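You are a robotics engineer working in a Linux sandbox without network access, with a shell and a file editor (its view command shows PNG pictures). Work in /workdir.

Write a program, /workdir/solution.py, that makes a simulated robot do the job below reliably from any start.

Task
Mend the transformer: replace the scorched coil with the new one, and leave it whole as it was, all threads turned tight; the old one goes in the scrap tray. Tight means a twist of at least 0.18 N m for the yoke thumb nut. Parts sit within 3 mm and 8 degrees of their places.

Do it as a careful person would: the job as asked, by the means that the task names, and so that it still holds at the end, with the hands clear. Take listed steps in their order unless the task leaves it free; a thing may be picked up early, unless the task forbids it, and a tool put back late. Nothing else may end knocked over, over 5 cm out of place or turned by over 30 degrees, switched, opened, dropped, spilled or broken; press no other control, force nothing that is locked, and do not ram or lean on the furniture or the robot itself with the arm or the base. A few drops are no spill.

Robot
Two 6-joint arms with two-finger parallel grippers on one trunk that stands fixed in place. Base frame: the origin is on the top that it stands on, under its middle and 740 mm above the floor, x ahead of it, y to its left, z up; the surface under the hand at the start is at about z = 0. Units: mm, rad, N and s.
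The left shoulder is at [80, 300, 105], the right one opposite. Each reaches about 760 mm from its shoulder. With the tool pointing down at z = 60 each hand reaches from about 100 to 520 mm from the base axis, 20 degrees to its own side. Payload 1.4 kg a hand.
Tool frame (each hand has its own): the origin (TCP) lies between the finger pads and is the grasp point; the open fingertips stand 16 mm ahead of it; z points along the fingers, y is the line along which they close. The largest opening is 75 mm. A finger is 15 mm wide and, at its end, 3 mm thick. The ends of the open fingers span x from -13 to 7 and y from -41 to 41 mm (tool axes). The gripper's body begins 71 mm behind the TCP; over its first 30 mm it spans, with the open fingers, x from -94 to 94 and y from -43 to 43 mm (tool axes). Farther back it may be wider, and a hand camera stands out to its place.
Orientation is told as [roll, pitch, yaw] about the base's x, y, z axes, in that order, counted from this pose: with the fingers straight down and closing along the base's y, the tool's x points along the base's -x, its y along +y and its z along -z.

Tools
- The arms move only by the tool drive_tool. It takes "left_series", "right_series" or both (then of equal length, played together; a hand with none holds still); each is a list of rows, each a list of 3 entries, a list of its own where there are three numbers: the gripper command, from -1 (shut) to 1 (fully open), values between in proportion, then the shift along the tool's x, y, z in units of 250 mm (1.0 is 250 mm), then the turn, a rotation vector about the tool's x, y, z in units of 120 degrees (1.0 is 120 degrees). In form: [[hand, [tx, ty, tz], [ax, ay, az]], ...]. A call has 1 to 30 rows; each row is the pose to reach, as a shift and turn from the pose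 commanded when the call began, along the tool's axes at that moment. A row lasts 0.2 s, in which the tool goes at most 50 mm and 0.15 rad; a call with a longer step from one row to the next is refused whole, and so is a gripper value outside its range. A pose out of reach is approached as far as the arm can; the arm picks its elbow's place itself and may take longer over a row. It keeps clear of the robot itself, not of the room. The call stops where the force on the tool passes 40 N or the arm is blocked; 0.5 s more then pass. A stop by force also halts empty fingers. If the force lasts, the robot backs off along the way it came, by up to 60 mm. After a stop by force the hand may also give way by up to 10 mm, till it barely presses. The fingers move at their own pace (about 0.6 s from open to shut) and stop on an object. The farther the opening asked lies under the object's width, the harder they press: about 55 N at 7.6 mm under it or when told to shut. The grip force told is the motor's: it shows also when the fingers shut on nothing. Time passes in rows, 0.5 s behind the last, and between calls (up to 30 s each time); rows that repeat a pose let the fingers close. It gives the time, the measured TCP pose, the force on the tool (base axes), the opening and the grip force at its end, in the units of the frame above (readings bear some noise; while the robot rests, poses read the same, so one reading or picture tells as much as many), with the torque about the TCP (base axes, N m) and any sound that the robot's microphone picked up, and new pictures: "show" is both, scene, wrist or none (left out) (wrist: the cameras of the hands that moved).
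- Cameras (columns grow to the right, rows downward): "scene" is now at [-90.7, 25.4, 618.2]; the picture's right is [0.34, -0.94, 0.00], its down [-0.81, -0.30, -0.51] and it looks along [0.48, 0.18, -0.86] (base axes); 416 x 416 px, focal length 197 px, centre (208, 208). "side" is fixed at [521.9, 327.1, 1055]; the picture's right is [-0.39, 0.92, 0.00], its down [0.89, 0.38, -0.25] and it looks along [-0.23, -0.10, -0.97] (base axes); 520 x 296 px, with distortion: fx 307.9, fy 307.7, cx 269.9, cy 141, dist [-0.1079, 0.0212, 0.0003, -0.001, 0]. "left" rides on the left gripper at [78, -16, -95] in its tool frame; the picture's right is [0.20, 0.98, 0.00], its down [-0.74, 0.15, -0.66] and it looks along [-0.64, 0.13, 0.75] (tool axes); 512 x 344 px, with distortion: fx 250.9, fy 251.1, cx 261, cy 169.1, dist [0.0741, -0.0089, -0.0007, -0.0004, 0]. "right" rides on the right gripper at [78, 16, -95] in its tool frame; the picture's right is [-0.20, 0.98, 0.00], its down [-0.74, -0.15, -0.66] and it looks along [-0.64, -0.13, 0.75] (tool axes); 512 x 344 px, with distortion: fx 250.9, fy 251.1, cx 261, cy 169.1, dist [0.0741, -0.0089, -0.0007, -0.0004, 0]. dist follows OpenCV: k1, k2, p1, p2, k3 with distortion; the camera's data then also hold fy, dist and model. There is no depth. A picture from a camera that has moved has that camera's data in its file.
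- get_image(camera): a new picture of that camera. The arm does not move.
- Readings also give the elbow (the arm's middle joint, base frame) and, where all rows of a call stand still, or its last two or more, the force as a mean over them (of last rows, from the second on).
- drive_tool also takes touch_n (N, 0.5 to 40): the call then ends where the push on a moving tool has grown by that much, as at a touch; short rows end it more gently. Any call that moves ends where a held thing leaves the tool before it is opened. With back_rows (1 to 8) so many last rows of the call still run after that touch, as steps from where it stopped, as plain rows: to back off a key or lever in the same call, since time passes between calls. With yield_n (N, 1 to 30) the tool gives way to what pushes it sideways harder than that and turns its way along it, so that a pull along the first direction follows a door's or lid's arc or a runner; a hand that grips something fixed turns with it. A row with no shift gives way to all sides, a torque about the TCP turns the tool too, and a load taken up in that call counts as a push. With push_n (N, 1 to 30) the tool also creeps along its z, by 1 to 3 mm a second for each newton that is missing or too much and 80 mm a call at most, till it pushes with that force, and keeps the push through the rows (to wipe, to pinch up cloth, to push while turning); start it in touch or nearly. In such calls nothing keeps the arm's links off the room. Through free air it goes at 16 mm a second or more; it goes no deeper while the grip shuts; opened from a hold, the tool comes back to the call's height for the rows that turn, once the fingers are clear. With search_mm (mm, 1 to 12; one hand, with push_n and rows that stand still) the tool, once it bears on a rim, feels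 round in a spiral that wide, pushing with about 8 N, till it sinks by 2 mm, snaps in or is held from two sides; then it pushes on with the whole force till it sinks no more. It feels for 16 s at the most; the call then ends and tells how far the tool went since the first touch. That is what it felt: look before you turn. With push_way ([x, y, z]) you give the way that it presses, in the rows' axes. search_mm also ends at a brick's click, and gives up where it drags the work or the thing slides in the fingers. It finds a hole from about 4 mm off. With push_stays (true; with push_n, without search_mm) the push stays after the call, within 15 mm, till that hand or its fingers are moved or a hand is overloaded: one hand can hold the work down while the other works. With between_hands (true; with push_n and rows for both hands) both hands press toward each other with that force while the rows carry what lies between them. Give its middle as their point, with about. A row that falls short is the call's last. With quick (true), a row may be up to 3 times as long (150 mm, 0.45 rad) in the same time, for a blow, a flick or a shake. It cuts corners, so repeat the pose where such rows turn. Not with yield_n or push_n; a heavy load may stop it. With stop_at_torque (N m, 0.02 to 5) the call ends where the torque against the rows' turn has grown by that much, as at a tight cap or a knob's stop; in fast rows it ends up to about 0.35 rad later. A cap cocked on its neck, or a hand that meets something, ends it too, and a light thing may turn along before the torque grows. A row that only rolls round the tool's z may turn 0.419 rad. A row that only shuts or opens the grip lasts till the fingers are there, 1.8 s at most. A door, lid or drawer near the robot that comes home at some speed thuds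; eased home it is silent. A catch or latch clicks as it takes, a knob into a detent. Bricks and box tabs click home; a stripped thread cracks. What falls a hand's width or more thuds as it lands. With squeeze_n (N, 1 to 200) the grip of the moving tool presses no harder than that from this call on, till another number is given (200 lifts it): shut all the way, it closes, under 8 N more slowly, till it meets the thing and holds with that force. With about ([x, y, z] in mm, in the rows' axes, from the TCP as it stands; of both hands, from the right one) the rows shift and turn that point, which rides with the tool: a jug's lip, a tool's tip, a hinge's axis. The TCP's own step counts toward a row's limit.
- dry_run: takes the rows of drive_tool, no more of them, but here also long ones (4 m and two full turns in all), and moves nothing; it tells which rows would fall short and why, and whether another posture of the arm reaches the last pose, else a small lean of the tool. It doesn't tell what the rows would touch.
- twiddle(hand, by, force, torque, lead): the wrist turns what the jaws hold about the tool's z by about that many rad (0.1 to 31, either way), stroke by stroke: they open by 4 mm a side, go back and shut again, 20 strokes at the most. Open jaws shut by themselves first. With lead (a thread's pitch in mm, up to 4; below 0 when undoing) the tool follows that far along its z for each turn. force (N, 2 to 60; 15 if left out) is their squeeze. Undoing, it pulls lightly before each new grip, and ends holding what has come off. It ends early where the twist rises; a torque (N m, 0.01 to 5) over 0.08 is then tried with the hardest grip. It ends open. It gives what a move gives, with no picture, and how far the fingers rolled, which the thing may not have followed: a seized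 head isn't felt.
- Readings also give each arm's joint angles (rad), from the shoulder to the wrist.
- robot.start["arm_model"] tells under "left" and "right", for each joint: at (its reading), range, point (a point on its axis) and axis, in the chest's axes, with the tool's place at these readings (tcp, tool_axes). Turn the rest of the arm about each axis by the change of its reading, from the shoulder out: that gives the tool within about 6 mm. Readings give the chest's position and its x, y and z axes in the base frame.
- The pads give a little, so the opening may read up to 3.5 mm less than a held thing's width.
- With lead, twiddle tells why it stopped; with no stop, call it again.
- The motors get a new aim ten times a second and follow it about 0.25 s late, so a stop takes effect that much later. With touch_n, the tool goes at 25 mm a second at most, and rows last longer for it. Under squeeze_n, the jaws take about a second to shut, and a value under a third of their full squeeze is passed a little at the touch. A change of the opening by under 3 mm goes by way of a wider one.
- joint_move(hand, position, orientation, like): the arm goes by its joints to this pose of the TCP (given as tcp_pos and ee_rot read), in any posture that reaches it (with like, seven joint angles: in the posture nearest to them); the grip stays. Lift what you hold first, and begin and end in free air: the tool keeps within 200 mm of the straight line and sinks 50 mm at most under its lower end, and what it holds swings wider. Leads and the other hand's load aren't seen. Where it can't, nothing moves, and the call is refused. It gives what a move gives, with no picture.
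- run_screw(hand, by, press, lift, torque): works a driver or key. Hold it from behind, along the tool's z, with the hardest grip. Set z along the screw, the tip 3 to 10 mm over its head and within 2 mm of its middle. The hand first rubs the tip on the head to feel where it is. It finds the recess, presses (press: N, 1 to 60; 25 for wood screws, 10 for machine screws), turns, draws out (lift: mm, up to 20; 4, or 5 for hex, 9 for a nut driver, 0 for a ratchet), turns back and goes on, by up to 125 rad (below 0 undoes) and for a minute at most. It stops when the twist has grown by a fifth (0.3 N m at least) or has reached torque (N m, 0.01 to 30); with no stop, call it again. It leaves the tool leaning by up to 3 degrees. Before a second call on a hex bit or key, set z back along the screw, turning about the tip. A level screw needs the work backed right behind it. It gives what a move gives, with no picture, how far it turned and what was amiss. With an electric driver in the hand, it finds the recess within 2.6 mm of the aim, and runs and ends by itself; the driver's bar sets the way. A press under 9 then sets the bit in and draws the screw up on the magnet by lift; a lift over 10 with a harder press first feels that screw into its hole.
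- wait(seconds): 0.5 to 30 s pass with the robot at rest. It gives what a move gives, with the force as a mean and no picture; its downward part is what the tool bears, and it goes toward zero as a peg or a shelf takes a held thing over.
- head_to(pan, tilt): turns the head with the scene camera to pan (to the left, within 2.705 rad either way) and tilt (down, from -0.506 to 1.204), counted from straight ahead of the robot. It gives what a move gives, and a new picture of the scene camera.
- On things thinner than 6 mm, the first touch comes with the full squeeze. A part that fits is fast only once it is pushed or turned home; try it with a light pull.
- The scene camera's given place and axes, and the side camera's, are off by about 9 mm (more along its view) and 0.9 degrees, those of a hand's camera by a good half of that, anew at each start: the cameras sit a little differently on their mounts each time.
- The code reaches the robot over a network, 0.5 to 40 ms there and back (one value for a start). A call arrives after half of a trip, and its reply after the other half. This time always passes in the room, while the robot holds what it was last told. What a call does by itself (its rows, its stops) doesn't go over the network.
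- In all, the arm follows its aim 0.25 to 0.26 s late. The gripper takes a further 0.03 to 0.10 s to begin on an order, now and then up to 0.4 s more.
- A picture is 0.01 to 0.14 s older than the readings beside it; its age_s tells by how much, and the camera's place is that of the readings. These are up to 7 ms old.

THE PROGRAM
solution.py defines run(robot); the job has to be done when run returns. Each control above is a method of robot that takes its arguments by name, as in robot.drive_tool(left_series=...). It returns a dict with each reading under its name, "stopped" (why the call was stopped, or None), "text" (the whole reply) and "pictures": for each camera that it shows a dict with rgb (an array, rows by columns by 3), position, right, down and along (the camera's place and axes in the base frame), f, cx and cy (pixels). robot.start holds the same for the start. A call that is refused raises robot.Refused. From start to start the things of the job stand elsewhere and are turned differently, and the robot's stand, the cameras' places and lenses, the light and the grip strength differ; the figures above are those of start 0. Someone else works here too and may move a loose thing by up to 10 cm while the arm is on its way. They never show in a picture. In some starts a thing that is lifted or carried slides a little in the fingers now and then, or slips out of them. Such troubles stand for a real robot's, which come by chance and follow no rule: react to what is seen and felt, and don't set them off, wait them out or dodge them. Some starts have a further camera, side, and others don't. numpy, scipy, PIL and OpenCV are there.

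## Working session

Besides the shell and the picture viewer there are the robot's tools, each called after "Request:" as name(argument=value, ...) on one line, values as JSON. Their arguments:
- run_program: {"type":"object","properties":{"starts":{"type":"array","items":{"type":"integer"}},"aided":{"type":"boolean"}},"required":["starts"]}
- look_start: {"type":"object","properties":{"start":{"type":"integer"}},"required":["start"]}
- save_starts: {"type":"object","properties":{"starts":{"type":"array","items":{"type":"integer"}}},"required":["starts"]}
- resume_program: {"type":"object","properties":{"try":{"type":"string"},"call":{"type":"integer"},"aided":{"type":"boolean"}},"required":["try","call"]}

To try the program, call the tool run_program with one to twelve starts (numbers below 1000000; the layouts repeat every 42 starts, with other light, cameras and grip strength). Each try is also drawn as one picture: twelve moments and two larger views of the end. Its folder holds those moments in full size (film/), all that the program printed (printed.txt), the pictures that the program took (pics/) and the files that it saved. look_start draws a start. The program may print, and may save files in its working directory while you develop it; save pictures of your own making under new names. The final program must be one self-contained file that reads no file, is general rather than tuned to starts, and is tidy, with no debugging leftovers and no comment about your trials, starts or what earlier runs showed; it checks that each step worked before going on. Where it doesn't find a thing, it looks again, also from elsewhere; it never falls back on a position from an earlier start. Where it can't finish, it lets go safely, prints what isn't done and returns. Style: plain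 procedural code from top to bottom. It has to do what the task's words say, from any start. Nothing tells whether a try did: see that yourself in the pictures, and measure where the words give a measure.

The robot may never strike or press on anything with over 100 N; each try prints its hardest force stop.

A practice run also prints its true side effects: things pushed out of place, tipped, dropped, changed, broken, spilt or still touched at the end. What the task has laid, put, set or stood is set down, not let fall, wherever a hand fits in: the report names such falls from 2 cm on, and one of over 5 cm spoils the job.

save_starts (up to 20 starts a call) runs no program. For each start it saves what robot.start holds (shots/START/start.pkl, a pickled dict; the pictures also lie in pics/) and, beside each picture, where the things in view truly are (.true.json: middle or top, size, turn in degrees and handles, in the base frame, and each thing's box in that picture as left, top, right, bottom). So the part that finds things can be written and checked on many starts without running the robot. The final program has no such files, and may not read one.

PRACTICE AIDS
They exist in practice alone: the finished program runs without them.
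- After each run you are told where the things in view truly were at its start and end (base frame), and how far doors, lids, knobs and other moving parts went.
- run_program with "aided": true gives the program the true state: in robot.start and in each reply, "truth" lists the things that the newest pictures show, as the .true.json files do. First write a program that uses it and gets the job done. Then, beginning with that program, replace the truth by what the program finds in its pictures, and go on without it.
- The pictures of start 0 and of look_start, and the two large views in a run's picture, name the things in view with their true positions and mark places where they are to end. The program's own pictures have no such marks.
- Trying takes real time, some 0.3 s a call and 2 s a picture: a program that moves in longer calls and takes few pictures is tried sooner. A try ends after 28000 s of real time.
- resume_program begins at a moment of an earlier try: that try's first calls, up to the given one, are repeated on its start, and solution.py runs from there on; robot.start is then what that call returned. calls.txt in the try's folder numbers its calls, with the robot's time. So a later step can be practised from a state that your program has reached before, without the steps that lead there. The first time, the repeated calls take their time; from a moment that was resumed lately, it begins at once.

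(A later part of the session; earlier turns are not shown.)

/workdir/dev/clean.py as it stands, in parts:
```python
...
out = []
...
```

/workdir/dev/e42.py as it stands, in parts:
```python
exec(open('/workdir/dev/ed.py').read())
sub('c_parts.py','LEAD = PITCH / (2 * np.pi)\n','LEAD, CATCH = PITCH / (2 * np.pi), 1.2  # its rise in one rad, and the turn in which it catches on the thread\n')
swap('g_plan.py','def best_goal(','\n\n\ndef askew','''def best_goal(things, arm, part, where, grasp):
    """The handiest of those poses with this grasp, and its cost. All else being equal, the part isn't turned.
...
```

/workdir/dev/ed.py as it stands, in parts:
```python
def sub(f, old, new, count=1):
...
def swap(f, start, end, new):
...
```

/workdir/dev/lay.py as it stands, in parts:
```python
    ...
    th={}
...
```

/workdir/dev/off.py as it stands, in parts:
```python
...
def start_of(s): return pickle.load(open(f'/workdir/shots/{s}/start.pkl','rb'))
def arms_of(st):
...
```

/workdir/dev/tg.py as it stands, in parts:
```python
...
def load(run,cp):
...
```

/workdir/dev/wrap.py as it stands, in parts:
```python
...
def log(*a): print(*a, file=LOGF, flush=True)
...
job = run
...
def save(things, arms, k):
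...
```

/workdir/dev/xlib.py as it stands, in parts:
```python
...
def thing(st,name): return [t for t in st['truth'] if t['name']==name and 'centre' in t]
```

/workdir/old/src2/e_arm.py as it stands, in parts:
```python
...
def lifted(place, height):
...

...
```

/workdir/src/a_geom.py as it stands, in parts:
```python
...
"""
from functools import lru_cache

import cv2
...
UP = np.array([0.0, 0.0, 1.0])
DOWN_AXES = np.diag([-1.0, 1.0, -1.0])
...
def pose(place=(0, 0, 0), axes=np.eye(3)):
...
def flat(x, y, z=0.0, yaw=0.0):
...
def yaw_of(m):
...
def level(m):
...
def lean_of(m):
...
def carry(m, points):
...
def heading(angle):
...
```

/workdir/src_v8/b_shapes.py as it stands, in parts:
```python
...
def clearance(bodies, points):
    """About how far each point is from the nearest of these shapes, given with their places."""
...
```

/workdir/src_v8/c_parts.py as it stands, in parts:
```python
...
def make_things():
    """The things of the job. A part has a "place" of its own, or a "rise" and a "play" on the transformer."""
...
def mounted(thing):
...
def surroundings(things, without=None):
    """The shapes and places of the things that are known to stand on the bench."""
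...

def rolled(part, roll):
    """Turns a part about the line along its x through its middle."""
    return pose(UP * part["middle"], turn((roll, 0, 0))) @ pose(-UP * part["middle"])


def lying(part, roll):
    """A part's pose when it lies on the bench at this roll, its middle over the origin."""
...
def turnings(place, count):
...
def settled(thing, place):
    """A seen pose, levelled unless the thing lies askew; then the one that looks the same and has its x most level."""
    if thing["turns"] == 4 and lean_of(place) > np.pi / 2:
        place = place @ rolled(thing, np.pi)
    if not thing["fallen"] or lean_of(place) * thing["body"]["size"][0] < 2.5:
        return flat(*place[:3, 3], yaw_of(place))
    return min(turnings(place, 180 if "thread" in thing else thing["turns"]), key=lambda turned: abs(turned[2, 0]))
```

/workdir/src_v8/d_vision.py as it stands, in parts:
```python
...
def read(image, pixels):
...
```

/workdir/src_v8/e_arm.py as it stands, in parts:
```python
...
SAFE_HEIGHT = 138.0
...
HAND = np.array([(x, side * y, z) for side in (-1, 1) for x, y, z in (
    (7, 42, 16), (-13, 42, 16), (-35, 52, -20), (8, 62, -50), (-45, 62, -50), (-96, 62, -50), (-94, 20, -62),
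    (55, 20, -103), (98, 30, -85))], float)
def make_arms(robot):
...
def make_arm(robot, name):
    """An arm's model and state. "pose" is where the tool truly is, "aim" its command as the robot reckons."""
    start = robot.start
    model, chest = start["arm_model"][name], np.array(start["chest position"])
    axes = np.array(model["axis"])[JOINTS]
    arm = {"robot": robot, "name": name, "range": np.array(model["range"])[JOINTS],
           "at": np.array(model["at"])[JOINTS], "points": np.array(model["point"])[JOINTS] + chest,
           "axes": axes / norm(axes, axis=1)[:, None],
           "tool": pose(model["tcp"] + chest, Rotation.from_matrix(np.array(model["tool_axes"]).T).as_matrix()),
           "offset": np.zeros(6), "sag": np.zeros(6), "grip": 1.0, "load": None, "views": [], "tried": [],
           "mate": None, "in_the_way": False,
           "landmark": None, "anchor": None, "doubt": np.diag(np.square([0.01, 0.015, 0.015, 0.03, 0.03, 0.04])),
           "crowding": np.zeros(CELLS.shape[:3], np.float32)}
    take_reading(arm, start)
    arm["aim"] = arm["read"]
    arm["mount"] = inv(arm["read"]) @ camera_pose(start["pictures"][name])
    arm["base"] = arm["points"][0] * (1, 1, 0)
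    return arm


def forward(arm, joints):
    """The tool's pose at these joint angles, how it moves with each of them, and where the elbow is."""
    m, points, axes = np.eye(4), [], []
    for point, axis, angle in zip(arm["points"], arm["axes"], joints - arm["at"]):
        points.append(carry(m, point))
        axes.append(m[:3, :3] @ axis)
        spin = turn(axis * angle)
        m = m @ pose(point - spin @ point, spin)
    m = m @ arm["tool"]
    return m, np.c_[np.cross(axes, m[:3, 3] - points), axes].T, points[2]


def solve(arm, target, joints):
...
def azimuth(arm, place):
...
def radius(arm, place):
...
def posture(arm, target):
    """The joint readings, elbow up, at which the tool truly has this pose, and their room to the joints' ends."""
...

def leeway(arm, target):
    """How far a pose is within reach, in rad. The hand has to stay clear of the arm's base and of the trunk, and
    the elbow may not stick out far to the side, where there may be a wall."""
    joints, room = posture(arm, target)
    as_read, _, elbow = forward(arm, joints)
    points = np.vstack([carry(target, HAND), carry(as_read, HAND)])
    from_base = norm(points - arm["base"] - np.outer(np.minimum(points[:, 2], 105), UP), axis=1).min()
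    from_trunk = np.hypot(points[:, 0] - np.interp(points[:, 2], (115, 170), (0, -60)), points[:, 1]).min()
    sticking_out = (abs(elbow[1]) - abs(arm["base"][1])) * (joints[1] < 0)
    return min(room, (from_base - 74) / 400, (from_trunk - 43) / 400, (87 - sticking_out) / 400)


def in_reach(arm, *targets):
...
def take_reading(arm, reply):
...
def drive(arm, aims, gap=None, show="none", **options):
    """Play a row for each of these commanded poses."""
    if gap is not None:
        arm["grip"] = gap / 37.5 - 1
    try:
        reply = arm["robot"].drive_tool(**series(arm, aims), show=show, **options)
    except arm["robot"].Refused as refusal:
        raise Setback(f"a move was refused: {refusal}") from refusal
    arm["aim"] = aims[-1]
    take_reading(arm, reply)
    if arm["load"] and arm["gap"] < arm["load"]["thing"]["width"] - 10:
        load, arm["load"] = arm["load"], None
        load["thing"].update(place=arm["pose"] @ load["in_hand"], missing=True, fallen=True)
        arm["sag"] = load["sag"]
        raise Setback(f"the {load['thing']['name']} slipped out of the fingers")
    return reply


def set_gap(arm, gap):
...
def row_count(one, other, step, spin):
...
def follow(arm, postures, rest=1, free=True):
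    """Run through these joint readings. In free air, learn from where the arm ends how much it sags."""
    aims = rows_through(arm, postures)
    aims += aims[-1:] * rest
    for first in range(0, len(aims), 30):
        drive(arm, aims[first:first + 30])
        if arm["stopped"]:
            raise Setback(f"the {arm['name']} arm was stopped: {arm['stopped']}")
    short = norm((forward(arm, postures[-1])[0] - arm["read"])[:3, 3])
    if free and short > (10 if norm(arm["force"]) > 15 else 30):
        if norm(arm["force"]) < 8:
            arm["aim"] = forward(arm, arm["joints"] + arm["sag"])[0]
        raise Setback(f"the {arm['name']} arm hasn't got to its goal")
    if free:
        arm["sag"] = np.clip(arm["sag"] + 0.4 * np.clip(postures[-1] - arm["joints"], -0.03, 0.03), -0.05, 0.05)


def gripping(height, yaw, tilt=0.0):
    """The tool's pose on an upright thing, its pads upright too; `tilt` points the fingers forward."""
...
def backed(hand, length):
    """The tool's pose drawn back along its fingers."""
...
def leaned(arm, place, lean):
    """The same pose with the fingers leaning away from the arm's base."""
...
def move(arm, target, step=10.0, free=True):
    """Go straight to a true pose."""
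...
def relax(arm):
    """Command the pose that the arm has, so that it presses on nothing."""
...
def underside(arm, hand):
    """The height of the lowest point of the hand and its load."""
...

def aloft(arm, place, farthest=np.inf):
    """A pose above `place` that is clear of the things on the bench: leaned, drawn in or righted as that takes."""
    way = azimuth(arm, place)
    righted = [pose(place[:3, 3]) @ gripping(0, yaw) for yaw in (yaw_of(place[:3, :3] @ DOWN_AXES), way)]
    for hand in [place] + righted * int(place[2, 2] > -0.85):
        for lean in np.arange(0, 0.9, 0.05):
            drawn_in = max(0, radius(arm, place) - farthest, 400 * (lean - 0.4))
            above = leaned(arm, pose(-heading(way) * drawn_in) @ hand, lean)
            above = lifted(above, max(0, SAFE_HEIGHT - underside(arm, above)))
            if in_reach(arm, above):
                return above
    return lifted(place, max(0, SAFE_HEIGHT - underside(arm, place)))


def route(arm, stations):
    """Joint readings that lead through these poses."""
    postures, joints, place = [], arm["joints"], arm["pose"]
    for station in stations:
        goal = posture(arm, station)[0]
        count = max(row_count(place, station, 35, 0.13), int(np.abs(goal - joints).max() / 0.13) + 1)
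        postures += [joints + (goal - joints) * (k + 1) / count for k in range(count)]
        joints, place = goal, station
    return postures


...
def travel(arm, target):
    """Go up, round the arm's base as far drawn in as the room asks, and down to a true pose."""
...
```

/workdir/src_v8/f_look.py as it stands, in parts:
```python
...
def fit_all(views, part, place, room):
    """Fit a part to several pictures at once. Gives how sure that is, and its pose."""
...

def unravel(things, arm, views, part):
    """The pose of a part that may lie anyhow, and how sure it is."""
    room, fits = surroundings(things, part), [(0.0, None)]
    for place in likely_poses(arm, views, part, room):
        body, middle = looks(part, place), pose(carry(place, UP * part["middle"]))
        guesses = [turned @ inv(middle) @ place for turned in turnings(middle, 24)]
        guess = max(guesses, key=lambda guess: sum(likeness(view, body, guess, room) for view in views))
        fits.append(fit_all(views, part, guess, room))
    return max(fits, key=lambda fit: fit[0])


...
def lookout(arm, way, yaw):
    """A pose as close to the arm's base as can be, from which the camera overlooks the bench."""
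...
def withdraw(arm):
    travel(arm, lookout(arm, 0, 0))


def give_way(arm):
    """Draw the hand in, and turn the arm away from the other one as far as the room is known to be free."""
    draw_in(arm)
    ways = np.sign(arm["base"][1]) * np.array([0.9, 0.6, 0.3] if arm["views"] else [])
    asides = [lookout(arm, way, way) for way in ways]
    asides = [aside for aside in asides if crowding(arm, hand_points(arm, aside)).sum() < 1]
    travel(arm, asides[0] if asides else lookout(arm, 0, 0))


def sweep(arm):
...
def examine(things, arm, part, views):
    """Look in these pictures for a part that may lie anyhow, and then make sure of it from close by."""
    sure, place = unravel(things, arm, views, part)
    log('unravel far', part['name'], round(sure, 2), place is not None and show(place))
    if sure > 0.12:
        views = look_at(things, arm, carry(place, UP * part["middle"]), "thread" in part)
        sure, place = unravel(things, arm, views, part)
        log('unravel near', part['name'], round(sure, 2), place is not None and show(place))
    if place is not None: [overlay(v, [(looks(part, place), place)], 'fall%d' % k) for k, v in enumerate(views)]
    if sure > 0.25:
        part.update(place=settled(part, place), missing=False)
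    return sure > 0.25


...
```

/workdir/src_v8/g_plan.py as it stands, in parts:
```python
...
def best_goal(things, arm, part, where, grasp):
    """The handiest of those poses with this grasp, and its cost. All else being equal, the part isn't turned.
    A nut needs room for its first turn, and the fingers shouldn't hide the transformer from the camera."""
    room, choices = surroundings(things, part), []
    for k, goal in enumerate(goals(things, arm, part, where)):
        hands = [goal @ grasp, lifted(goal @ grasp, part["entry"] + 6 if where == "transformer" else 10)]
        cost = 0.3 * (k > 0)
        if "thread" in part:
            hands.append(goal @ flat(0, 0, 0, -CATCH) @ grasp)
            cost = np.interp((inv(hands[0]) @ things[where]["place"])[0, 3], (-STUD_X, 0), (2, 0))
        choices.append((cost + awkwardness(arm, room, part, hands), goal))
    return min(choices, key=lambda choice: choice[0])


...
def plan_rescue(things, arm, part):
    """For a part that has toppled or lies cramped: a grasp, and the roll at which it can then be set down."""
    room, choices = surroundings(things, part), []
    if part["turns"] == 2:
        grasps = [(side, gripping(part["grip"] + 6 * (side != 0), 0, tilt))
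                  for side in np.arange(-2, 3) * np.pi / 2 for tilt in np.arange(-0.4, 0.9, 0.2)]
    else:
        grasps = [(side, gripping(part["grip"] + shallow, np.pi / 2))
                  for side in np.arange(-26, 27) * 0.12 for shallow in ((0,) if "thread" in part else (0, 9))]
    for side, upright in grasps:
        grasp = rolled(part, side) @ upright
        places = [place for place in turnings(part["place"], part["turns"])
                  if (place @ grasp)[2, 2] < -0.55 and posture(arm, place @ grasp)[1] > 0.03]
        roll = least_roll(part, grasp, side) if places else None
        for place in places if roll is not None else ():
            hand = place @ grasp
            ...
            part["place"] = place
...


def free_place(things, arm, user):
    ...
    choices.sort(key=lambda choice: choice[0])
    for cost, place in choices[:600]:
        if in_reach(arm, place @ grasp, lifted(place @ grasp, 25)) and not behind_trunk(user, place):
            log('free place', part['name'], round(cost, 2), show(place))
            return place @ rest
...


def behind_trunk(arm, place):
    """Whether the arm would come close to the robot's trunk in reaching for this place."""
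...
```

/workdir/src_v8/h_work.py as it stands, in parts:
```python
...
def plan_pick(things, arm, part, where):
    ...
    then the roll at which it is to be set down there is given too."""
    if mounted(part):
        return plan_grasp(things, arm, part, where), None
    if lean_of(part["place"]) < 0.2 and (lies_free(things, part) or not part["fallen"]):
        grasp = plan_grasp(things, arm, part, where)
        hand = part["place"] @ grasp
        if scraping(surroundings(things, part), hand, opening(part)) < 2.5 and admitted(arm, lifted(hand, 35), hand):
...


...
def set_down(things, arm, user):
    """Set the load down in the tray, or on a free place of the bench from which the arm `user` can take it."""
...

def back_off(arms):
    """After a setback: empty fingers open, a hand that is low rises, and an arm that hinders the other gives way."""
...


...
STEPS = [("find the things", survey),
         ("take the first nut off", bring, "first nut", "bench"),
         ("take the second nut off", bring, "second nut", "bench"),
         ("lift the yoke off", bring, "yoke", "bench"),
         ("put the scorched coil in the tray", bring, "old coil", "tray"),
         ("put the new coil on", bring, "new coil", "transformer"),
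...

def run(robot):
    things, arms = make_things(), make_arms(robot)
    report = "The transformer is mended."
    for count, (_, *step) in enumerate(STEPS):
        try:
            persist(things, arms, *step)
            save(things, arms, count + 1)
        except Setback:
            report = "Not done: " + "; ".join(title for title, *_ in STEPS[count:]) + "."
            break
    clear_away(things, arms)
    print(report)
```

```bash
cd /workdir && grep -n "right" runs/048_start312/log.txt | cut -c1-330 | head -20; python3 - <<'EOF'
import pickle
L=pickle.load(open('/workdir/runs/048_start312/log.pkl','rb'))
for e in L:
    if 'right_series' in e['kw']: print(e['n'], e['r']['right_elbow'], e['r']['right_joint angles'])
EOF
grep -H "free place yoke" runs/04[2-8]*/log.txt | cut -c6-120; grep -H "leant\|blocked" runs/0[34]*/log.txt | sed 's/drive_tool.*gap/ /' | cut -c1-200
```

```text
301:#150 drive_tool right 1 {'show': 'none'} t 406.9 p [399.3, -295.3, 127.1] [0.007, 0.016, 0.002] F [0.9, 0.1, 0.7] T [-0.01, -0.03, 0.02] gap 9.8 0.1 []
302:#151 drive_tool right 11 {'show': 'none'} t 409.7 p [202.3, -296.5, 163.9] [0.006, -0.161, 0.002] F [2.4, -1.8, 1.4] T [0.04, -0.01, 0.03] gap 9.8 0.0 []
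303:#152 drive_tool right 14 {'show': 'none'} t 413.1 p [191.3, -260.0, 163.7] [0.146, -0.014, -1.204] F [0.9, 1.1, 1.4] T [-0.04, -0.02, 0.0] gap 74.9 0.0 []
304:#153 drive_tool right 1 {'show': 'wrist'} t 413.8 p [191.3, -260.0, 163.7] [0.146, -0.014, -1.204] F [1.9, 1.0, 1.8] T [-0.03, -0.01, 0.02] gap 74.9 0.1 []
305:#154 drive_tool right 10 {'show': 'none'} t 416.5 p [192.9, -258.2, 165.2] [0.101, -0.105, -0.45] F [-0.3, 0.2, -1.9] T [0.02, 0.01, -0.03] gap 74.9 0.0 []
306:#155 drive_tool right 1 {'show': 'wrist'} t 417.2 p [192.9, -258.2, 165.2] [0.101, -0.105, -0.45] F [-1.2, -0.3, -1.8] T [0.05, -0.01, -0.02] gap 74.9 0.0 []
307:#156 drive_tool right 10 {'show': 'none'} t 419.9 p [193.3, -257.7, 164.1] [0.002, -0.152, 0.301] F [-0.5, -1.0, -1.7] T [0.03, 0.05, -0.03] gap 74.9 0.0 []
308:#157 drive_tool right 1 {'show': 'wrist'} t 420.6 p [193.3, -257.7, 164.1] [0.002, -0.152, 0.301] F [-0.5, -1.7, -0.7] T [0.01, 0.08, -0.02] gap 74.9 0.0 []
309:#158 drive_tool right 9 {'show': 'none'} t 422.8 p [152.5, -194.7, 165.5] [0.002, -0.14, 0.866] F [0.9, 0.0, -0.3] T [0.02, 0.0, 0.03] gap 74.9 0.0 ['the right forearm leant on something, up to 21 N', 'stopped in row 8 (right hand): the arm was blocked (forearm on something outside); the commanded pose is now the measured on
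310:SETBACK the right arm was stopped: stopped in row 8 (right hand): the arm was blocked (forearm on something outside); the commanded pose is now the measured one
311:#159 drive_tool left 1 {'show': 'none'} t 423.5 p [211.3, 287.9, 167.3] [-0.059, -0.178, 0.092] F [0.9, -0.6, 1.0] T [0.04, -0.01, 0.01] gap 74.9 0.1 ['the right forearm leant on something, up to 5 N']
314:#161 drive_tool left 12 {'show': 'none'} t 427.5 p [186.4, 403.9, 165.5] [-0.042, -0.023, 1.071] F [-1.0, -1.0, -1.8] T [0.01, 0.05, -0.04] gap 74.9 0.0 ['the right forearm leant on something, up to 6 N']
327:#167 drive_tool left 15 {'show': 'none'} t 454.1 p [233.7, 338.5, 164.9] [-0.044, -0.047, 0.26] F [-2.0, 1.3, -1.5] T [-0.04, -0.01, 0.01] gap 74.9 0.0 ['the right forearm leant on something, up to 4 N']
331:#171 drive_tool left 26 {'show': 'none'} t 465.2 p [239.4, 366.1, 161.8] [0.026, -0.065, -0.894] F [-0.7, -1.3, -2.2] T [0.04, -0.01, 0.04] gap 74.9 0.1 ['the right forearm leant on something, up to 5 N']
358:#185 drive_tool left 27 {'show': 'none'} t 506.5 p [198.9, 46.2, 172.9] [-0.07, -0.091, -0.89] F [-0.8, 2.9, -6.9] T [-0.11, 0.02, -0.02] gap 23.8 59.3 ['the right forearm leant on something, up to 9 N']
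361:#187 drive_tool left 12 {'show': 'none'} t 509.2 p [194.9, 45.0, 135.7] [0.183, -0.021, -0.798] F [1.5, -1.0, -3.2] T [-0.07, 0.09, -0.03] gap 23.8 58.9 ['left hand out of reach, approached as far as the arm can: row 5 (row 5: the arm would meet the other arm; short by 14.0 mm and 0.122 rad)', 'the right forearm leant on som
384:#204 drive_tool right 1 {'show': 'none'} t 522.0 p [152.5, -194.7, 165.3] [0.0, -0.14, 0.866] F [0.0, -0.2, -0.3] T [-0.01, -0.02, -0.03] gap 10.1 0.0 []
385:#205 drive_tool right 5 {'show': 'none'} t 523.6 p [153.1, -194.9, 165.0] [0.0, -0.141, 0.866] F [0.9, 2.7, 1.2] T [0.01, 0.04, 0.0] gap 10.1 0.0 []
386:#206 drive_tool right 11 {'show': 'none'} t 526.4 p [200.5, -301.7, 165.8] [-0.009, -0.161, -0.01] F [-0.4, 1.5, 0.7] T [-0.02, -0.01, -0.05] gap 74.9 0.0 []
150 [195.9, -299.0, 341.9] [0.009, 0.456, 0.0, 1.257, 1.445, 1.562, 0.009]
151 [-36.2, -302.0, 342.1] [0.016, -0.456, 0.0, 2.002, 1.435, 1.567, 0.014]
152 [-66.0, -292.1, 325.2] [-0.061, -0.588, 0.0, 2.087, 1.503, 1.522, 1.145]
153 [-66.0, -292.1, 325.2] [-0.061, -0.588, 0.0, 2.087, 1.503, 1.522, 1.145]
154 [-41.9, -310.0, 339.1] [0.099, -0.483, 0.0, 2.018, 1.466, 1.538, 0.546]
155 [-41.9, -310.0, 339.1] [0.099, -0.483, 0.0, 2.018, 1.466, 1.538, 0.546]
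156 [-32.0, -329.2, 342.0] [0.302, -0.457, 0.0, 2.002, 1.445, 1.569, 0.002]
157 [-32.0, -329.2, 342.0] [0.302, -0.457, 0.0, 2.002, 1.445, 1.569, 0.002]
158 [-1.0, -370.0, 344.0] [0.852, -0.443, 0.0, 1.99, 1.456, 1.567, -0.014]
204 [-1.0, -370.0, 344.0] [0.852, -0.443, 0.0, 1.99, 1.456, 1.567, -0.014]
205 [-2.2, -369.9, 342.9] [0.848, -0.443, 0.0, 1.991, 1.454, 1.569, -0.017]
206 [-37.0, -299.9, 342.1] [-0.005, -0.459, 0.0, 1.995, 1.445, 1.58, 0.005]
042_start172/log.txt:free place yoke 3.23 (247.5 433.7 0.0 | yaw 35.5 lean 0.0)
042_start174/log.txt:free place yoke 2.5 (385.2 429.8 0.0 | yaw -126.7 lean 0.0)
042_start183/log.txt:free place yoke 2.26 (230.1 296.7 0.0 | yaw 61.9 lean 0.0)
042_start197/log.txt:free place yoke 1.95 (310.2 295.0 0.0 | yaw -32.7 lean 0.0)
042_start199/log.txt:free place yoke 2.43 (230.2 384.5 0.0 | yaw -122.1 lean 0.0)
042_start206/log.txt:free place yoke 1.63 (320.0 428.6 0.0 | yaw -153.6 lean 0.0)
043_start213/log.txt:free place yoke 2.49 (308.8 449.2 0.0 | yaw -0.6 lean 0.0)
043_start218/log.txt:free place yoke 2.37 (277.9 25.8 0.0 | yaw -83.1 lean 0.0)
043_start220/log.txt:free place yoke 2.83 (344.9 503.4 0.0 | yaw -176.0 lean 0.0)
043_start220/log.txt:free place yoke 2.42 (221.5 59.2 0.0 | yaw 155.4 lean 0.0)
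043_start223/log.txt:free place yoke 1.63 (325.7 459.5 0.0 | yaw -149.1 lean 0.0)
043_start228/log.txt:free place yoke 2.68 (117.1 543.5 0.0 | yaw -40.2 lean 0.0)
043_start231/log.txt:free place yoke 3.57 (280.4 518.1 0.0 | yaw -166.8 lean 0.0)
044_start234/log.txt:free place yoke 3.15 (266.1 -7.6 0.0 | yaw -144.5 lean 0.0)
044_start236/log.txt:free place yoke 1.67 (337.8 437.7 0.0 | yaw 174.8 lean 0.0)
044_start237/log.txt:free place yoke 2.45 (325.9 459.3 0.0 | yaw -117.5 lean 0.0)
044_start238/log.txt:free place yoke 2.28 (403.5 437.3 0.0 | yaw -95.2 lean 0.0)
044_start240/log.txt:free place yoke 2.4 (249.9 296.2 0.0 | yaw -149.6 lean 0.0)
044_start243/log.txt:free place yoke 2.43 (312.3 480.3 0.0 | yaw 98.5 lean 0.0)
045_start234/log.txt:free place yoke 2.98 (290.0 9.9 0.0 | yaw 36.8 lean 0.0)
045_start245/log.txt:free place yoke 2.02 (312.2 480.1 0.0 | yaw 35.5 lean 0.0)
045_start246/log.txt:free place yoke 2.04 (326.0 459.4 0.0 | yaw -149.1 lean 0.0)
045_start247/log.txt:free place yoke 2.61 (377.3 490.3 0.0 | yaw 94.0 lean 0.0)
045_start247/log.txt:free place yoke 2.64 (377.3 490.3 0.0 | yaw 94.0 lean 0.0)
045_start249/log.txt:free place yoke 1.98 (221.4 12.0 0.0 | yaw -149.1 lean 0.0)
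045_start250/log.txt:free place yoke 3.35 (142.9 1.4 0.0 | yaw 105.5 lean 0.0)
048_start304/log.txt:free place yoke 2.93 (344.9 503.2 0.0 | yaw -176.0 lean 0.0)
048_start309/log.txt:free place yoke 2.15 (266.1 503.7 0.0 | yaw 44.7 lean 0.0)
048_start310/log.txt:free place yoke 2.02 (250.1 296.3 0.0 | yaw 30.4 lean 0.0)
048_start311/log.txt:free place yoke 2.89 (112.5 -76.0 0.0 | yaw -103.2 lean 0.0)
048_start312/log.txt:free place yoke 2.72 (57.1 609.9 0.0 | yaw -58.0 lean 0.0)
048_start312/log.txt:free place yoke 3.44 (210.4 75.7 0.0 | yaw -49.8 lean 0.0)
048_start313/log.txt:free place yoke 2.24 (429.8 292.5 0.0 | yaw 61.9 lean 0.0)
048_start314/log.txt:free place yoke 1.91 (229.4 283.2 0.0 | yaw 111.2 lean 0.0)
048_start314/log.txt:free place yoke 1.58 (355.9 446.7 0.0 | yaw -5.2 lean 0.0)
048_start315/log.txt:free place yoke 3.94 (308.8 546.1 0.0 | yaw -166.8 lean 0.0)
048_start316/log.txt:free place yoke 3.53 (187.0 -47.4 0.0 | yaw 173.1 lean 0.0)
048_start318/log.txt:free place yoke 2.88 (266.2 -7.4 0.0 | yaw -144.5 lean 0.0)
runs/032_start64/log.txt:#333   75.0 0.0 ['the right forearm leant on something, up to 19 N']
runs/032_start64/log.txt:#378   75.0 0.0 ['the right forearm leant on something, up to 8 N']
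runs/032_start64/log.txt:#384   75.0 0.0 ['the right forearm leant on something, up to 70 N', 'hardest press of base, trunk or arm so far: 59 N', 'stopped in row 8 (right hand): the arm was blocked (f
runs/032_start64/log.txt:SETBACK the right arm was stopped: stopped in row 8 (right hand): the arm was blocked (forearm on something outside); the commanded pose is now the measured one
runs/032_start64/log.txt:#395   74.9 0.0 ['the right forearm leant on something, up to 7 N', 'hardest press of base, trunk or arm so far: 59 N']
runs/032_start64/log.txt:#397   74.9 0.1 ['the right forearm leant on something, up to 7 N', 'hardest press of base, trunk or arm so far: 59 N']
runs/032_start64/log.txt:#399   74.9 0.0 ['the right forearm leant on something, up to 5 N', 'hardest press of base, trunk or arm so far: 59 N']
runs/032_start64/log.txt:#401   74.9 0.1 ['the right forearm leant on something, up to 7 N', 'hardest press of base, trunk or arm so far: 59 N']
runs/032_start64/log.txt:#402   74.9 0.0 ['the right forearm leant on something, up to 7 N', 'hardest press of base, trunk or arm so far: 59 N']
runs/032_start64/log.txt:#403   74.9 0.0 ['the right forearm leant on something, up to 6 N', 'hardest press of base, trunk or arm so far: 59 N']
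runs/032_start64/log.txt:#405   74.9 0.0 ['the right forearm leant on something, up to 5 N', 'hardest press of base, trunk or arm so far: 59 N']
runs/032_start64/log.txt:#407   74.9 0.1 ['the right forearm leant on something, up to 6 N', 'hardest press of base, trunk or arm so far: 59 N']
runs/032_start64/log.txt:#409   74.9 0.0 ['the right forearm leant on something, up to 6 N', 'hardest press of base, trunk or arm so far: 59 N']
runs/032_start64/log.txt:#411   74.9 0.1 ['the right forearm leant on something, up to 6 N', 'hardest press of base, trunk or arm so far: 59 N']
runs/032_start64/log.txt:#413   74.9 0.0 ['the right forearm leant on something, up to 6 N', 'hardest press of base, trunk or arm so far: 59 N']
runs/032_start64/log.txt:#415   74.9 0.0 ['the right forearm leant on something, up to 6 N', 'hardest press of base, trunk or arm so far: 59 N']
runs/032_start64/log.txt:#417   74.9 0.0 ['the right forearm leant on something, up to 5 N', 'hardest press of base, trunk or arm so far: 59 N']
runs/032_start64/log.txt:#419   74.9 0.0 ['the right forearm leant on something, up to 5 N', 'hardest press of base, trunk or arm so far: 59 N']
runs/032_start64/log.txt:#420   75.0 0.0 ['the right forearm leant on something, up to 33 N', 'hardest press of base, trunk or arm so far: 59 N', 'stopped in row 3 (right hand): the arm was blocked (f
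runs/032_start64/log.txt:SETBACK the right arm was stopped: stopped in row 3 (right hand): the arm was blocked (forearm on something outside); the commanded pose is now the measured one
runs/048_start312/log.txt:#158   74.9 0.0 ['the right forearm leant on something, up to 21 N', 'stopped in row 8 (right hand): the arm was blocked (forearm on something outside); the commanded pose is
runs/048_start312/log.txt:SETBACK the right arm was stopped: stopped in row 8 (right hand): the arm was blocked (forearm on something outside); the commanded pose is now the measured one
runs/048_start312/log.txt:#159   74.9 0.1 ['the right forearm leant on something, up to 5 N']
runs/048_start312/log.txt:#161   74.9 0.0 ['the right forearm leant on something, up to 6 N']
runs/048_start312/log.txt:#167   74.9 0.0 ['the right forearm leant on something, up to 4 N']
runs/048_start312/log.txt:#171   74.9 0.1 ['the right forearm leant on something, up to 5 N']
runs/048_start312/log.txt:#185   23.8 59.3 ['the right forearm leant on something, up to 9 N']
runs/048_start312/log.txt:#187   23.8 58.9 ['left hand out of reach, approached as far as the arm can: row 5 (row 5: the arm would meet the other arm; short by 14.0 mm and 0.122 rad)', 'the right fore
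```

```bash
cd /workdir && python3 - <<'EOF'
import cv2, numpy as np
a=[cv2.imread(f) for f in ['runs/046_start304/film/09_278s.png','runs/046_start304/film/10_331s.png','runs/048_start312/film/10_428s.png']]
print([x.shape for x in a])
cv2.imwrite('dev/m.png', cv2.resize(np.hstack(a),None,fx=1.4,fy=1.4,interpolation=cv2.INTER_CUBIC))
EOF
```

```text
[(400, 640, 3), (400, 640, 3), (400, 640, 3)]
```

View /workdir/dev/m.png

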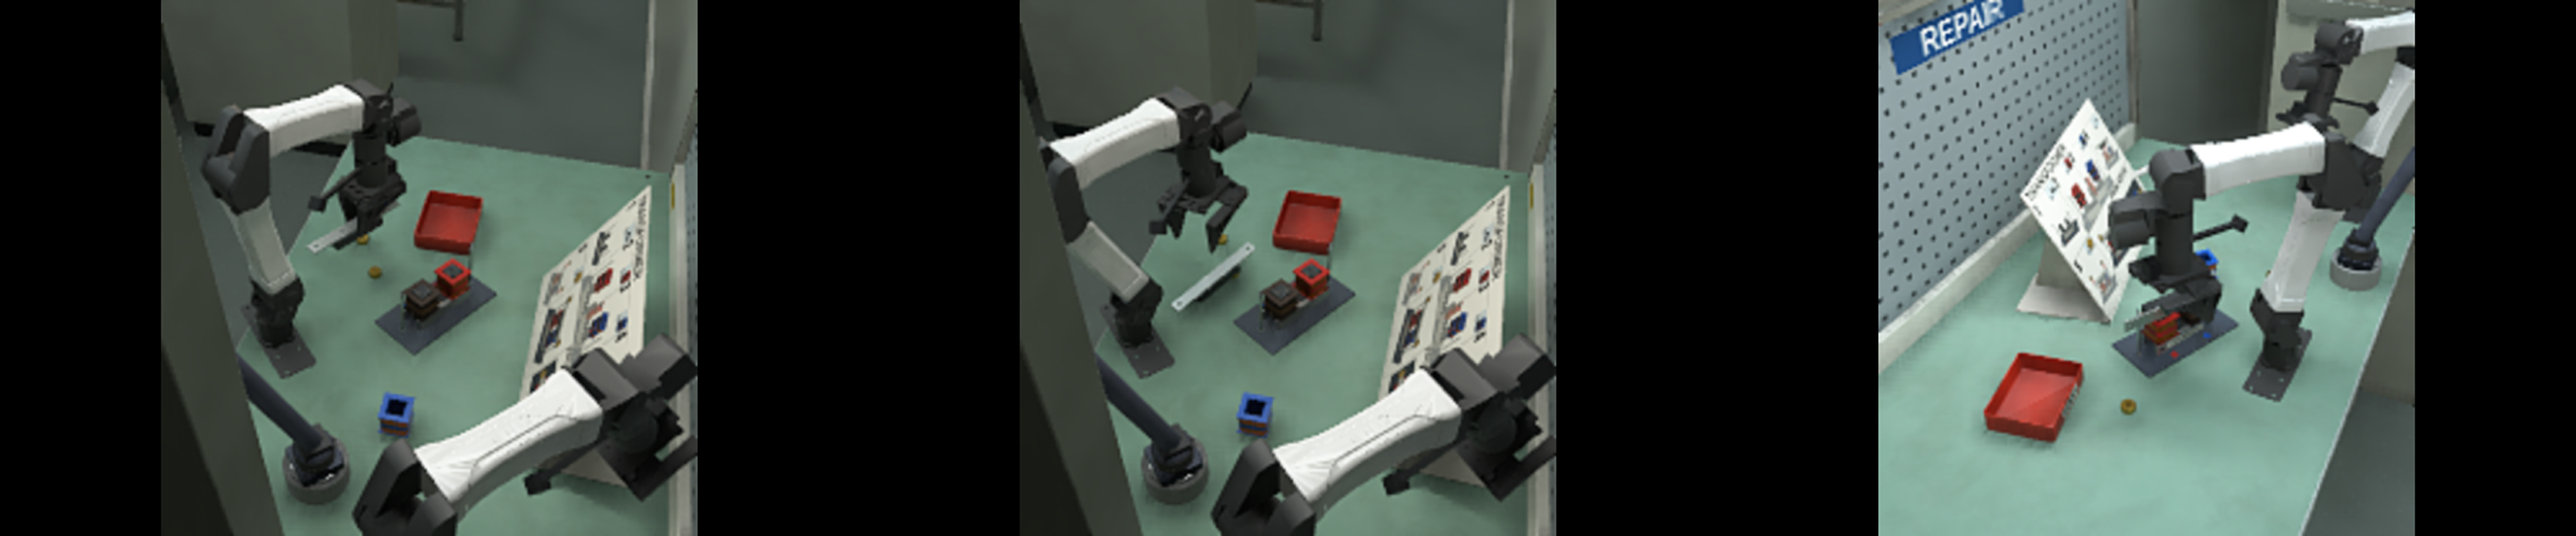

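```bash
cd /workdir && cat dev/off.py; grep -n '"views"\]' src/*.py; grep -n "in_the_way\"" src/*.py
```

```text
import pickle,sys,time,glob,os,types
sys.path.insert(0,'/workdir/dev')
for f in sorted(glob.glob('/workdir/src/[a-h]_*.py')): exec(compile(open(f).read(),f,'exec'))
np.set_printoptions(precision=2,suppress=True,linewidth=200)
import lay
ST=lay.ST
def start_of(s): return pickle.load(open(f'/workdir/shots/{s}/start.pkl','rb'))
def arms_of(st):
    r=types.SimpleNamespace(start=st); return make_arms(r)
def tp(t): return flat(*t['centre'][:2],t['foot_top_z'][0],np.radians(t['yaw']))
def show(m): return '(%.1f %.1f %.1f | yaw %.1f lean %.1f)' % (*m[:3, 3], np.degrees(yaw_of(m)), np.degrees(lean_of(m)))
def six(v): return '[%.1f %.1f %.1f | %.1f %.1f %.1f]' % (*v[:3], *np.degrees(v[3:]))
def log(*a): pass
def overlay(*a): pass
def draw(view,items,k=1,gam=0.7):
    im=cv2.resize((255*(view['rgb'][:,:,::-1]/255.)**gam).astype(np.uint8),None,fx=k,fy=k,interpolation=cv2.INTER_CUBIC)
    back=inv(view['camera'])
    for (body,place),col in zip(items,[(0,255,255),(255,0,255),(255,255,0),(0,255,0)]*3):
        others=view.get('fingers',[])+[(b,back@p) for b,p in items if p is not place]
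        uv=(project(view,carry(back@place,outline(view,body,back@place,others)[0]))+.5)*k-.5
        for u in uv: cv2.circle(im,(int(round(u[0]*4)),int(round(u[1]*4))),3,col,-1,cv2.LINE_AA,2)
    return im
def grid(ims,cols,out='/workdir/dev/m.png'):
    H=max(i.shape[0] for i in ims);W=max(i.shape[1] for i in ims)
    ims=[cv2.copyMakeBorder(i,0,H-i.shape[0],0,W-i.shape[1],0) for i in ims]
    while len(ims)%cols: ims.append(ims[0]*0)
    cv2.imwrite(out,np.vstack([np.hstack(ims[i:i+cols]) for i in range(0,len(ims),cols)]))
src/e_arm.py:254:    for view in arm["views"]:
src/f_look.py:316:    if not arm["views"]:
src/f_look.py:329:    ways = np.sign(arm["base"][1]) * np.array([0.9, 0.6, 0.3] if arm["views"] else [])
src/f_look.py:342:    if not arm["views"]:
src/f_look.py:344:    arm["views"] += views
src/f_look.py:416:    for view in arm["views"]:
src/f_look.py:449:        arm["views"].append(watch(things, arm, core, 2.5))
src/f_look.py:451:        if not pick_out(things, arm, things[name], arm["views"]):
src/h_work.py:341:    arm = min(arms, key=lambda arm: radius(arm, thing["place"]) - 200 * (arm is arms[0]) + 200 * (not arm["views"]))
src/h_work.py:408:        if arm["views"]:
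src/h_work.py:446:                if arm["views"]:
src/e_arm.py:31:           "mate": None, "in_the_way": False,
src/e_arm.py:115:        arm["mate"]["in_the_way"] = True
src/h_work.py:416:        if arm["in_the_way"]:
src/h_work.py:417:            arm["in_the_way"] = False
```

```bash
cd /workdir && cat > /tmp/t_aloft.py <<'EOF'
exec(open('/workdir/dev/off.py').read())
arms = arms_of(start_of(10)); arm = arms[0]; things = make_things()
rng = np.random.default_rng(1)
for name in ('yoke', 'new coil', None):
    bad = []; n = 0; t0 = time.time()
    for i in range(500):
        tilt = rng.choice(np.arange(-0.4, 0.9, 0.2)); r = rng.uniform(160, 450); way = rng.uniform(-1.6, 1.2); yaw = rng.uniform(-1.9, 1.9)
        part = things[name or 'yoke']; side = rng.choice([0, 0, 0, 0.5, -0.5, 1.0, -1.0])
        grasp = gripping(part['grip'], 0, tilt)
        place = pose(arm['base'] + heading(way) * r) @ flat(0, 0, rng.choice([0, 0, 60]), way + yaw) @ lying(part, side)
        hand = place @ grasp
        arm['load'] = name and dict(thing=part, in_hand=inv(grasp))
        if hand[2, 2] > -0.5 or not in_reach(arm, hand): continue
        n += 1
        up = aloft(arm, hand)
        if not in_reach(arm, up): bad.append((tilt, r, way, yaw, side, posture(arm, up)[1]))
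    print(name, n, len(bad), round(time.time() - t0, 1)); print(np.array(bad[:20]))
EOF
OMP_NUM_THREADS=1 python3 /tmp/t_aloft.py
```

```text
yoke 247 5 2.1
[[ -0.4  183.74  -0.99  -0.32   0.    -0.18]
 [ -0.4  183.18  -0.84   0.29   0.    -0.18]
 [  0.   161.08  -1.01   0.99   0.5   -0.3 ]
 [ -0.4  198.75   0.66   0.4    0.    -0.18]
 [ -0.2  162.1   -0.9   -0.71  -0.5   -0.32]]
new coil 261 9 2.3
[[ -0.2  168.1    0.89  -0.15  -0.5   -0.27]
 [ -0.2  161.44  -1.04  -0.27   0.5   -0.17]
 [ -0.4  190.03  -1.19   0.34   0.    -0.24]
 [  0.   171.45   0.69   1.82   0.5   -0.39]
 [ -0.4  163.42   0.07   0.19   0.    -0.23]
 [ -0.2  203.51  -1.29   0.83   0.5   -0.4 ]
 [ -0.2  162.23  -0.83  -0.96   0.    -0.09]
 [ -0.4  162.35  -1.36   1.33   0.    -0.13]
 [ -0.2  247.46  -0.27  -0.33  -0.5   -0.38]]
None 267 2 2.0
[[  0.2  177.01  -0.8    0.97   0.5   -0.27]
 [ -0.2  170.01  -0.86   0.39   0.5   -0.28]]
```

```bash
cd /workdir && cat > /tmp/e5.py <<'EOF'
exec(open('/workdir/dev/ed.py').read())
swap('e_arm.py', 'def aloft(arm', 'def route(arm', '''def aloft(arm, place, farthest=np.inf):
    """A pose above `place` that is clear of the things on the bench: leaned, drawn in or out, or righted as that
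    takes."""
    way, reach = azimuth(arm, place), radius(arm, place)
    righted = [pose(place[:3, 3]) @ gripping(0, yaw) for yaw in (yaw_of(place[:3, :3] @ DOWN_AXES), way)]
    for nearest in (0, 230):
        for hand in [place] + righted * int(place[2, 2] > -0.85 or nearest > 0):
            for lean in np.arange(0, 0.9, 0.05):
                drawn_in = min(max(0, reach - farthest, 400 * (lean - 0.4)), reach - nearest)
                above = leaned(arm, pose(-heading(way) * drawn_in) @ hand, lean)
                above = lifted(above, max(0, SAFE_HEIGHT - underside(arm, above)))
                if in_reach(arm, above):
                    return above
    return lifted(place, max(0, SAFE_HEIGHT - underside(arm, place)))


''')
EOF
python3 /tmp/e5.py; OMP_NUM_THREADS=1 python3 /tmp/t_aloft.py
```

```text
yoke 247 0 2.3
[]
new coil 261 0 2.3
[]
None 267 0 2.0
[]
```

```bash
cd /workdir && cat > /tmp/e6.py <<'EOF'
exec(open('/workdir/dev/ed.py').read())
# arm state
sub('e_arm.py', '''"mate": None, "in_the_way": False,
''', '''"mate": None, "in_the_way": False, "parked": True, "adrift": False, "elbow_room": 87.0,
''')
sub('e_arm.py', '''def leeway(arm, target):
    """How far a pose is within reach, in rad. The hand has to stay clear of the arm's base and of the trunk, and
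    the elbow may not stick out far to the side, where there may be a wall."""
    joints, room = posture(arm, target)
    as_read, _, elbow = forward(arm, joints)
    points = np.vstack([carry(target, HAND), carry(as_read, HAND)])
''', '''def sticking_out(arm, joints):
    """How far an elbow that is drawn back sticks out to the side, where there may be a wall."""
    return abs(forward(arm, joints)[2][1]) - abs(arm["base"][1]) if joints[1] < 0 else 0.0


def leeway(arm, target):
    """How far a pose is within reach, in rad. The hand has to stay clear of the arm's base and of the trunk, and
    the elbow within its room."""
    joints, room = posture(arm, target)
    points = np.vstack([carry(target, HAND), carry(forward(arm, joints)[0], HAND)])
''')
sub('e_arm.py', '''    sticking_out = (abs(elbow[1]) - abs(arm["base"][1])) * (joints[1] < 0)
    return min(room, (from_base - 74) / 400, (from_trunk - 43) / 400, (87 - sticking_out) / 400)
''', '''    return min(room, min(from_base - 74, from_trunk - 43, arm["elbow_room"] - sticking_out(arm, joints)) / 400)
''')
sub('e_arm.py', '''        arm["aim"] = arm["read"]
    elif "out of reach" in reply["text"]:
        arm["aim"], arm["stopped"] = forward(arm, arm["joints"] + arm["sag"])[0], "it can't get there"
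    if "would meet the other arm" in reply["text"]:
        arm["mate"]["in_the_way"] = True
''', '''        arm["aim"] = arm["read"]
    elif "out of reach" in reply["text"]:
        arm.update(aim=forward(arm, arm["joints"] + arm["sag"])[0], adrift=True, stopped="it can't get there")
    if "would meet the other arm" in reply["text"]:
        arm["mate"]["in_the_way"] = True
    if "on something outside" in reply["text"] and sticking_out(arm, arm["joints"]) > 35:
        arm["elbow_room"] = sticking_out(arm, arm["joints"])


def renew_aim(arm):
    """Command the present pose anew, in the base frame, when it isn't sure what pose is commanded."""
    joints = np.clip(arm["joints"] + arm["sag"], arm["range"][:, 0] + 0.01, arm["range"][:, 1] - 0.01)
    arm.update(aim=forward(arm, joints)[0], adrift=False)
    angles = Rotation.from_matrix(arm["aim"][:3, :3] @ DOWN_AXES).as_euler("xyz")
    with suppress(arm["robot"].Refused):
        take_reading(arm, arm["robot"].joint_move(hand=arm["name"], position=arm["aim"][:3, 3].tolist(),
                                                  orientation=angles.tolist(), like=np.insert(joints, 2, 0).tolist()))
''')
sub('a_geom.py', '''from functools import lru_cache
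''', '''from contextlib import suppress
from functools import lru_cache
''')
sub('e_arm.py', '''    arm["aim"] = aims[-1]
    take_reading(arm, reply)
''', '''    arm.update(aim=aims[-1], parked=False)
    take_reading(arm, reply)
''')
sub('e_arm.py', '''        if norm(arm["force"]) < 8:
            arm["aim"] = forward(arm, arm["joints"] + arm["sag"])[0]
''', '''        arm["adrift"] = norm(arm["force"]) < 15
''')
sub('e_arm.py', '''    """Joint readings that lead through these poses."""
''', '''    """Joint readings that lead through these poses; slowly where the elbow swings out."""
''')
sub('e_arm.py', '''        count = max(row_count(place, station, 35, 0.13), int(np.abs(goal - joints).max() / 0.13) + 1)
''', '''        pace = np.repeat((0.05 if sticking_out(arm, goal) > 45 else 0.13, 0.13), (2, 4))
        count = max(row_count(place, station, 35, 0.13), int(np.max(np.abs(goal - joints) / pace)) + 1)
''')
sub('f_look.py', '''    travel(arm, lookout(arm, 0, 0))


def give_way''', '''    travel(arm, lookout(arm, 0, 0))
    arm["parked"] = True


def give_way''')
sub('f_look.py', '''    travel(arm, asides[0] if asides else lookout(arm, 0, 0))
''', '''    travel(arm, asides[0] if asides else lookout(arm, 0, 0))
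    arm["parked"] = True
''')
# hints
sub('f_look.py', '''def unravel(things, arm, views, part):
    """The pose of a part that may lie anyhow, and how sure it is."""
    room, fits = surroundings(things, part), [(0.0, None)]
''', '''def unravel(things, arm, views, part, hint=None):
    """The pose of a part that may lie anyhow, and how sure it is. `hint` is a pose that it seemed to have."""
    room = surroundings(things, part)
    fits = [(0.0, None) if hint is None else fit_all(views, part, hint, room)]
''')
sub('f_look.py', '''        sure, place = unravel(things, arm, views, part)
        log('unravel near\'''', '''        sure, place = unravel(things, arm, views, part, place)
        log('unravel near\'''')
# yoke keeps its ends
sub('c_parts.py', '''    """A seen pose, levelled unless the thing lies askew; then the one that looks the same and has its x most level."""
''', '''    """A seen pose, levelled unless the thing lies askew; then the one that looks the same and has its x most level.
    A thing with two like ends is taken not to have turned round."""
''')
sub('c_parts.py', '''    if not thing["fallen"] or lean_of(place)''', '''    if thing["turns"] == 2 and thing["place"] is not None and place[:3, 0] @ thing["place"][:3, 0] < 0:
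        place = place @ flat(0, 0, 0, np.pi)
    if not thing["fallen"] or lean_of(place)''')
sub('c_parts.py', '''    return min(turnings(place, 180 if "thread" in thing else thing["turns"]), key=lambda turned: abs(turned[2, 0]))''',
 '''    alike = turnings(place, 180 if "thread" in thing else thing["turns"])
    return min(alike, key=lambda turned: round(abs(turned[2, 0]), 6))''')
sub('g_plan.py', '''        cost = 0.3 * (k > 0)
''', '''        cost = (k > 0) * (3.0 if part["turns"] == 2 else 0.3)
''')
sub('g_plan.py', '''        grasps = [(side, gripping(part["grip"] + 6 * (side != 0), 0, tilt))
                  for side in np.arange(-2, 3) * np.pi / 2 for tilt in np.arange(-0.4, 0.9, 0.2)]
    else:
''', '''        alike = [part["place"]]
        grasps = [(side, gripping(part["grip"] + 6 * (side != 0), yaw, tilt)) for yaw in (0, np.pi)
                  for side in np.arange(-2, 3) * np.pi / 2 for tilt in np.arange(-0.4, 0.9, 0.2)]
    else:
        alike = turnings(part["place"], part["turns"])
''')
sub('g_plan.py', '''        places = [place for place in turnings(part["place"], part["turns"])
                  if (place @ grasp)[2, 2] < -0.55 and posture(arm, place @ grasp)[1] > 0.03]
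''', '''        places = [place for place in alike if (place @ grasp)[2, 2] < -0.55 and posture(arm, place @ grasp)[1] > 0.03]
''')
# free place
sub('c_parts.py', '''def rolled(part, roll):''', '''def space_round(room, body, place):
    """How far a shape, seen from above, is from the things that stand on the bench."""
    return clearance(room, carry(place, body["edges"][:, :3]) * (1, 1, 0) + UP * 2).min()


def rolled(part, roll):''')
sub('h_work.py', '''    if mounted(part):
        return False
    outline_below = carry(part["place"], part["body"]["edges"][:, :3]) * (1, 1, 0) + UP * 2
    return clearance(surroundings(things, part), outline_below).min() > 8
''', '''    return not mounted(part) and space_round(surroundings(things, part), part["body"], part["place"]) > 8
''')
sub('g_plan.py', '''    for cost, place in choices[:600]:
        if in_reach(arm, place @ grasp, lifted(place @ grasp, 25)) and not behind_trunk(user, place):
''', '''    for cost, place in choices[:900]:
        if (space_round(room, part["body"], place @ rest) > 20 and not behind_trunk(user, place)
                and in_reach(arm, place @ grasp, lifted(place @ grasp, 25))):
''')
# recovery
swap('h_work.py', 'def back_off(arms):', 'STEPS = ', '''def back_off(arm):
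    """Take the strain off the arm, open its fingers if they are empty, and raise the hand if it is low."""
    if arm["adrift"]:
        renew_aim(arm)
    relax(arm)
    if not arm["load"]:
        set_gap(arm, max(arm["gap"] + 18, 45))
    rise = min(60, SAFE_HEIGHT - underside(arm, arm["pose"]))
    if rise > 10:
        move(arm, lifted(arm["pose"], rise) if arm["load"] else backed(arm["pose"], rise), free=False)


def recover(arm, idle):
    """After a setback an arm backs off. It gives way if it hinders the other one, and is drawn back if it is idle."""
    hinders, arm["in_the_way"] = arm["in_the_way"], False
    if not arm["parked"]:
        back_off(arm)
    if hinders:
        give_way(arm)
    elif idle and not arm["parked"]:
        withdraw(arm)


def succeeds(action, *what):
    """Do something, and tell whether it went without a setback."""
    try:
        action(*what)
    except (Setback, np.linalg.LinAlgError) as setback:
        print(f"Setback: {setback}.")
        log('SETBACK', setback)
        return False
    return True


def persist(things, arms, step, *what):
    """Do a step, trying it again after a setback. Tells whether it is done."""
    for _ in range(8):
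        log('STEP', step.__name__, what)
        if (all(succeeds(find_again, things, arms, things[name]) for name in ("transformer", "tray"))
                and succeeds(step, things, arms, *what)):
            return True
        for arm in sorted(arms, key=lambda arm: not arm["in_the_way"]):
            succeeds(recover, arm, arm is not arms[0] and not arm["load"])
    return False


def clear_away(things, arm):
    """Set down whatever the hand still holds, and draw it back."""
    if arm["load"] or not arm["parked"]:
        back_off(arm)
        if arm["load"]:
            arm["load"]["where"] = "bench"
            set_down(things, arm, arm)
        withdraw(arm)


''')
swap('h_work.py', 'def run(robot):', None, '''def run(robot):
    things, arms = make_things(), make_arms(robot)
    report = "The transformer is mended."
    for count, (_, *step) in enumerate(STEPS):
        if not persist(things, arms, *step):
            report = "Not done: " + "; ".join(title for title, *_ in STEPS[count:]) + "."
            break
        save(things, arms, count + 1)
    for arm in arms * 3:
        succeeds(clear_away, things, arm)
    print(report)
''')
EOF
python3 /tmp/e6.py && cat > dev/x10.py <<'EOF'
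def main(robot):
    job(robot)
def go(things, arms, first):
    for a in arms:
        for k, v in dict(parked=not a['views'], adrift=False, elbow_room=87.0).items(): a.setdefault(k, v)
    for k, (_, step, *what) in list(enumerate(STEPS))[first:]:
        if not persist(things, arms, step, *what):
            log('GAVE UP'); print('gave up at', what); break
        save(things, arms, k + 1)
    for arm in arms * 3: succeeds(clear_away, things, arm)
EOF
python3 dev/clean.py && python3 dev/names.py | grep -v "unused local"; ./mk.sh dev/x10.py
```

```text
1991 lines; []
unused top ['run']
```

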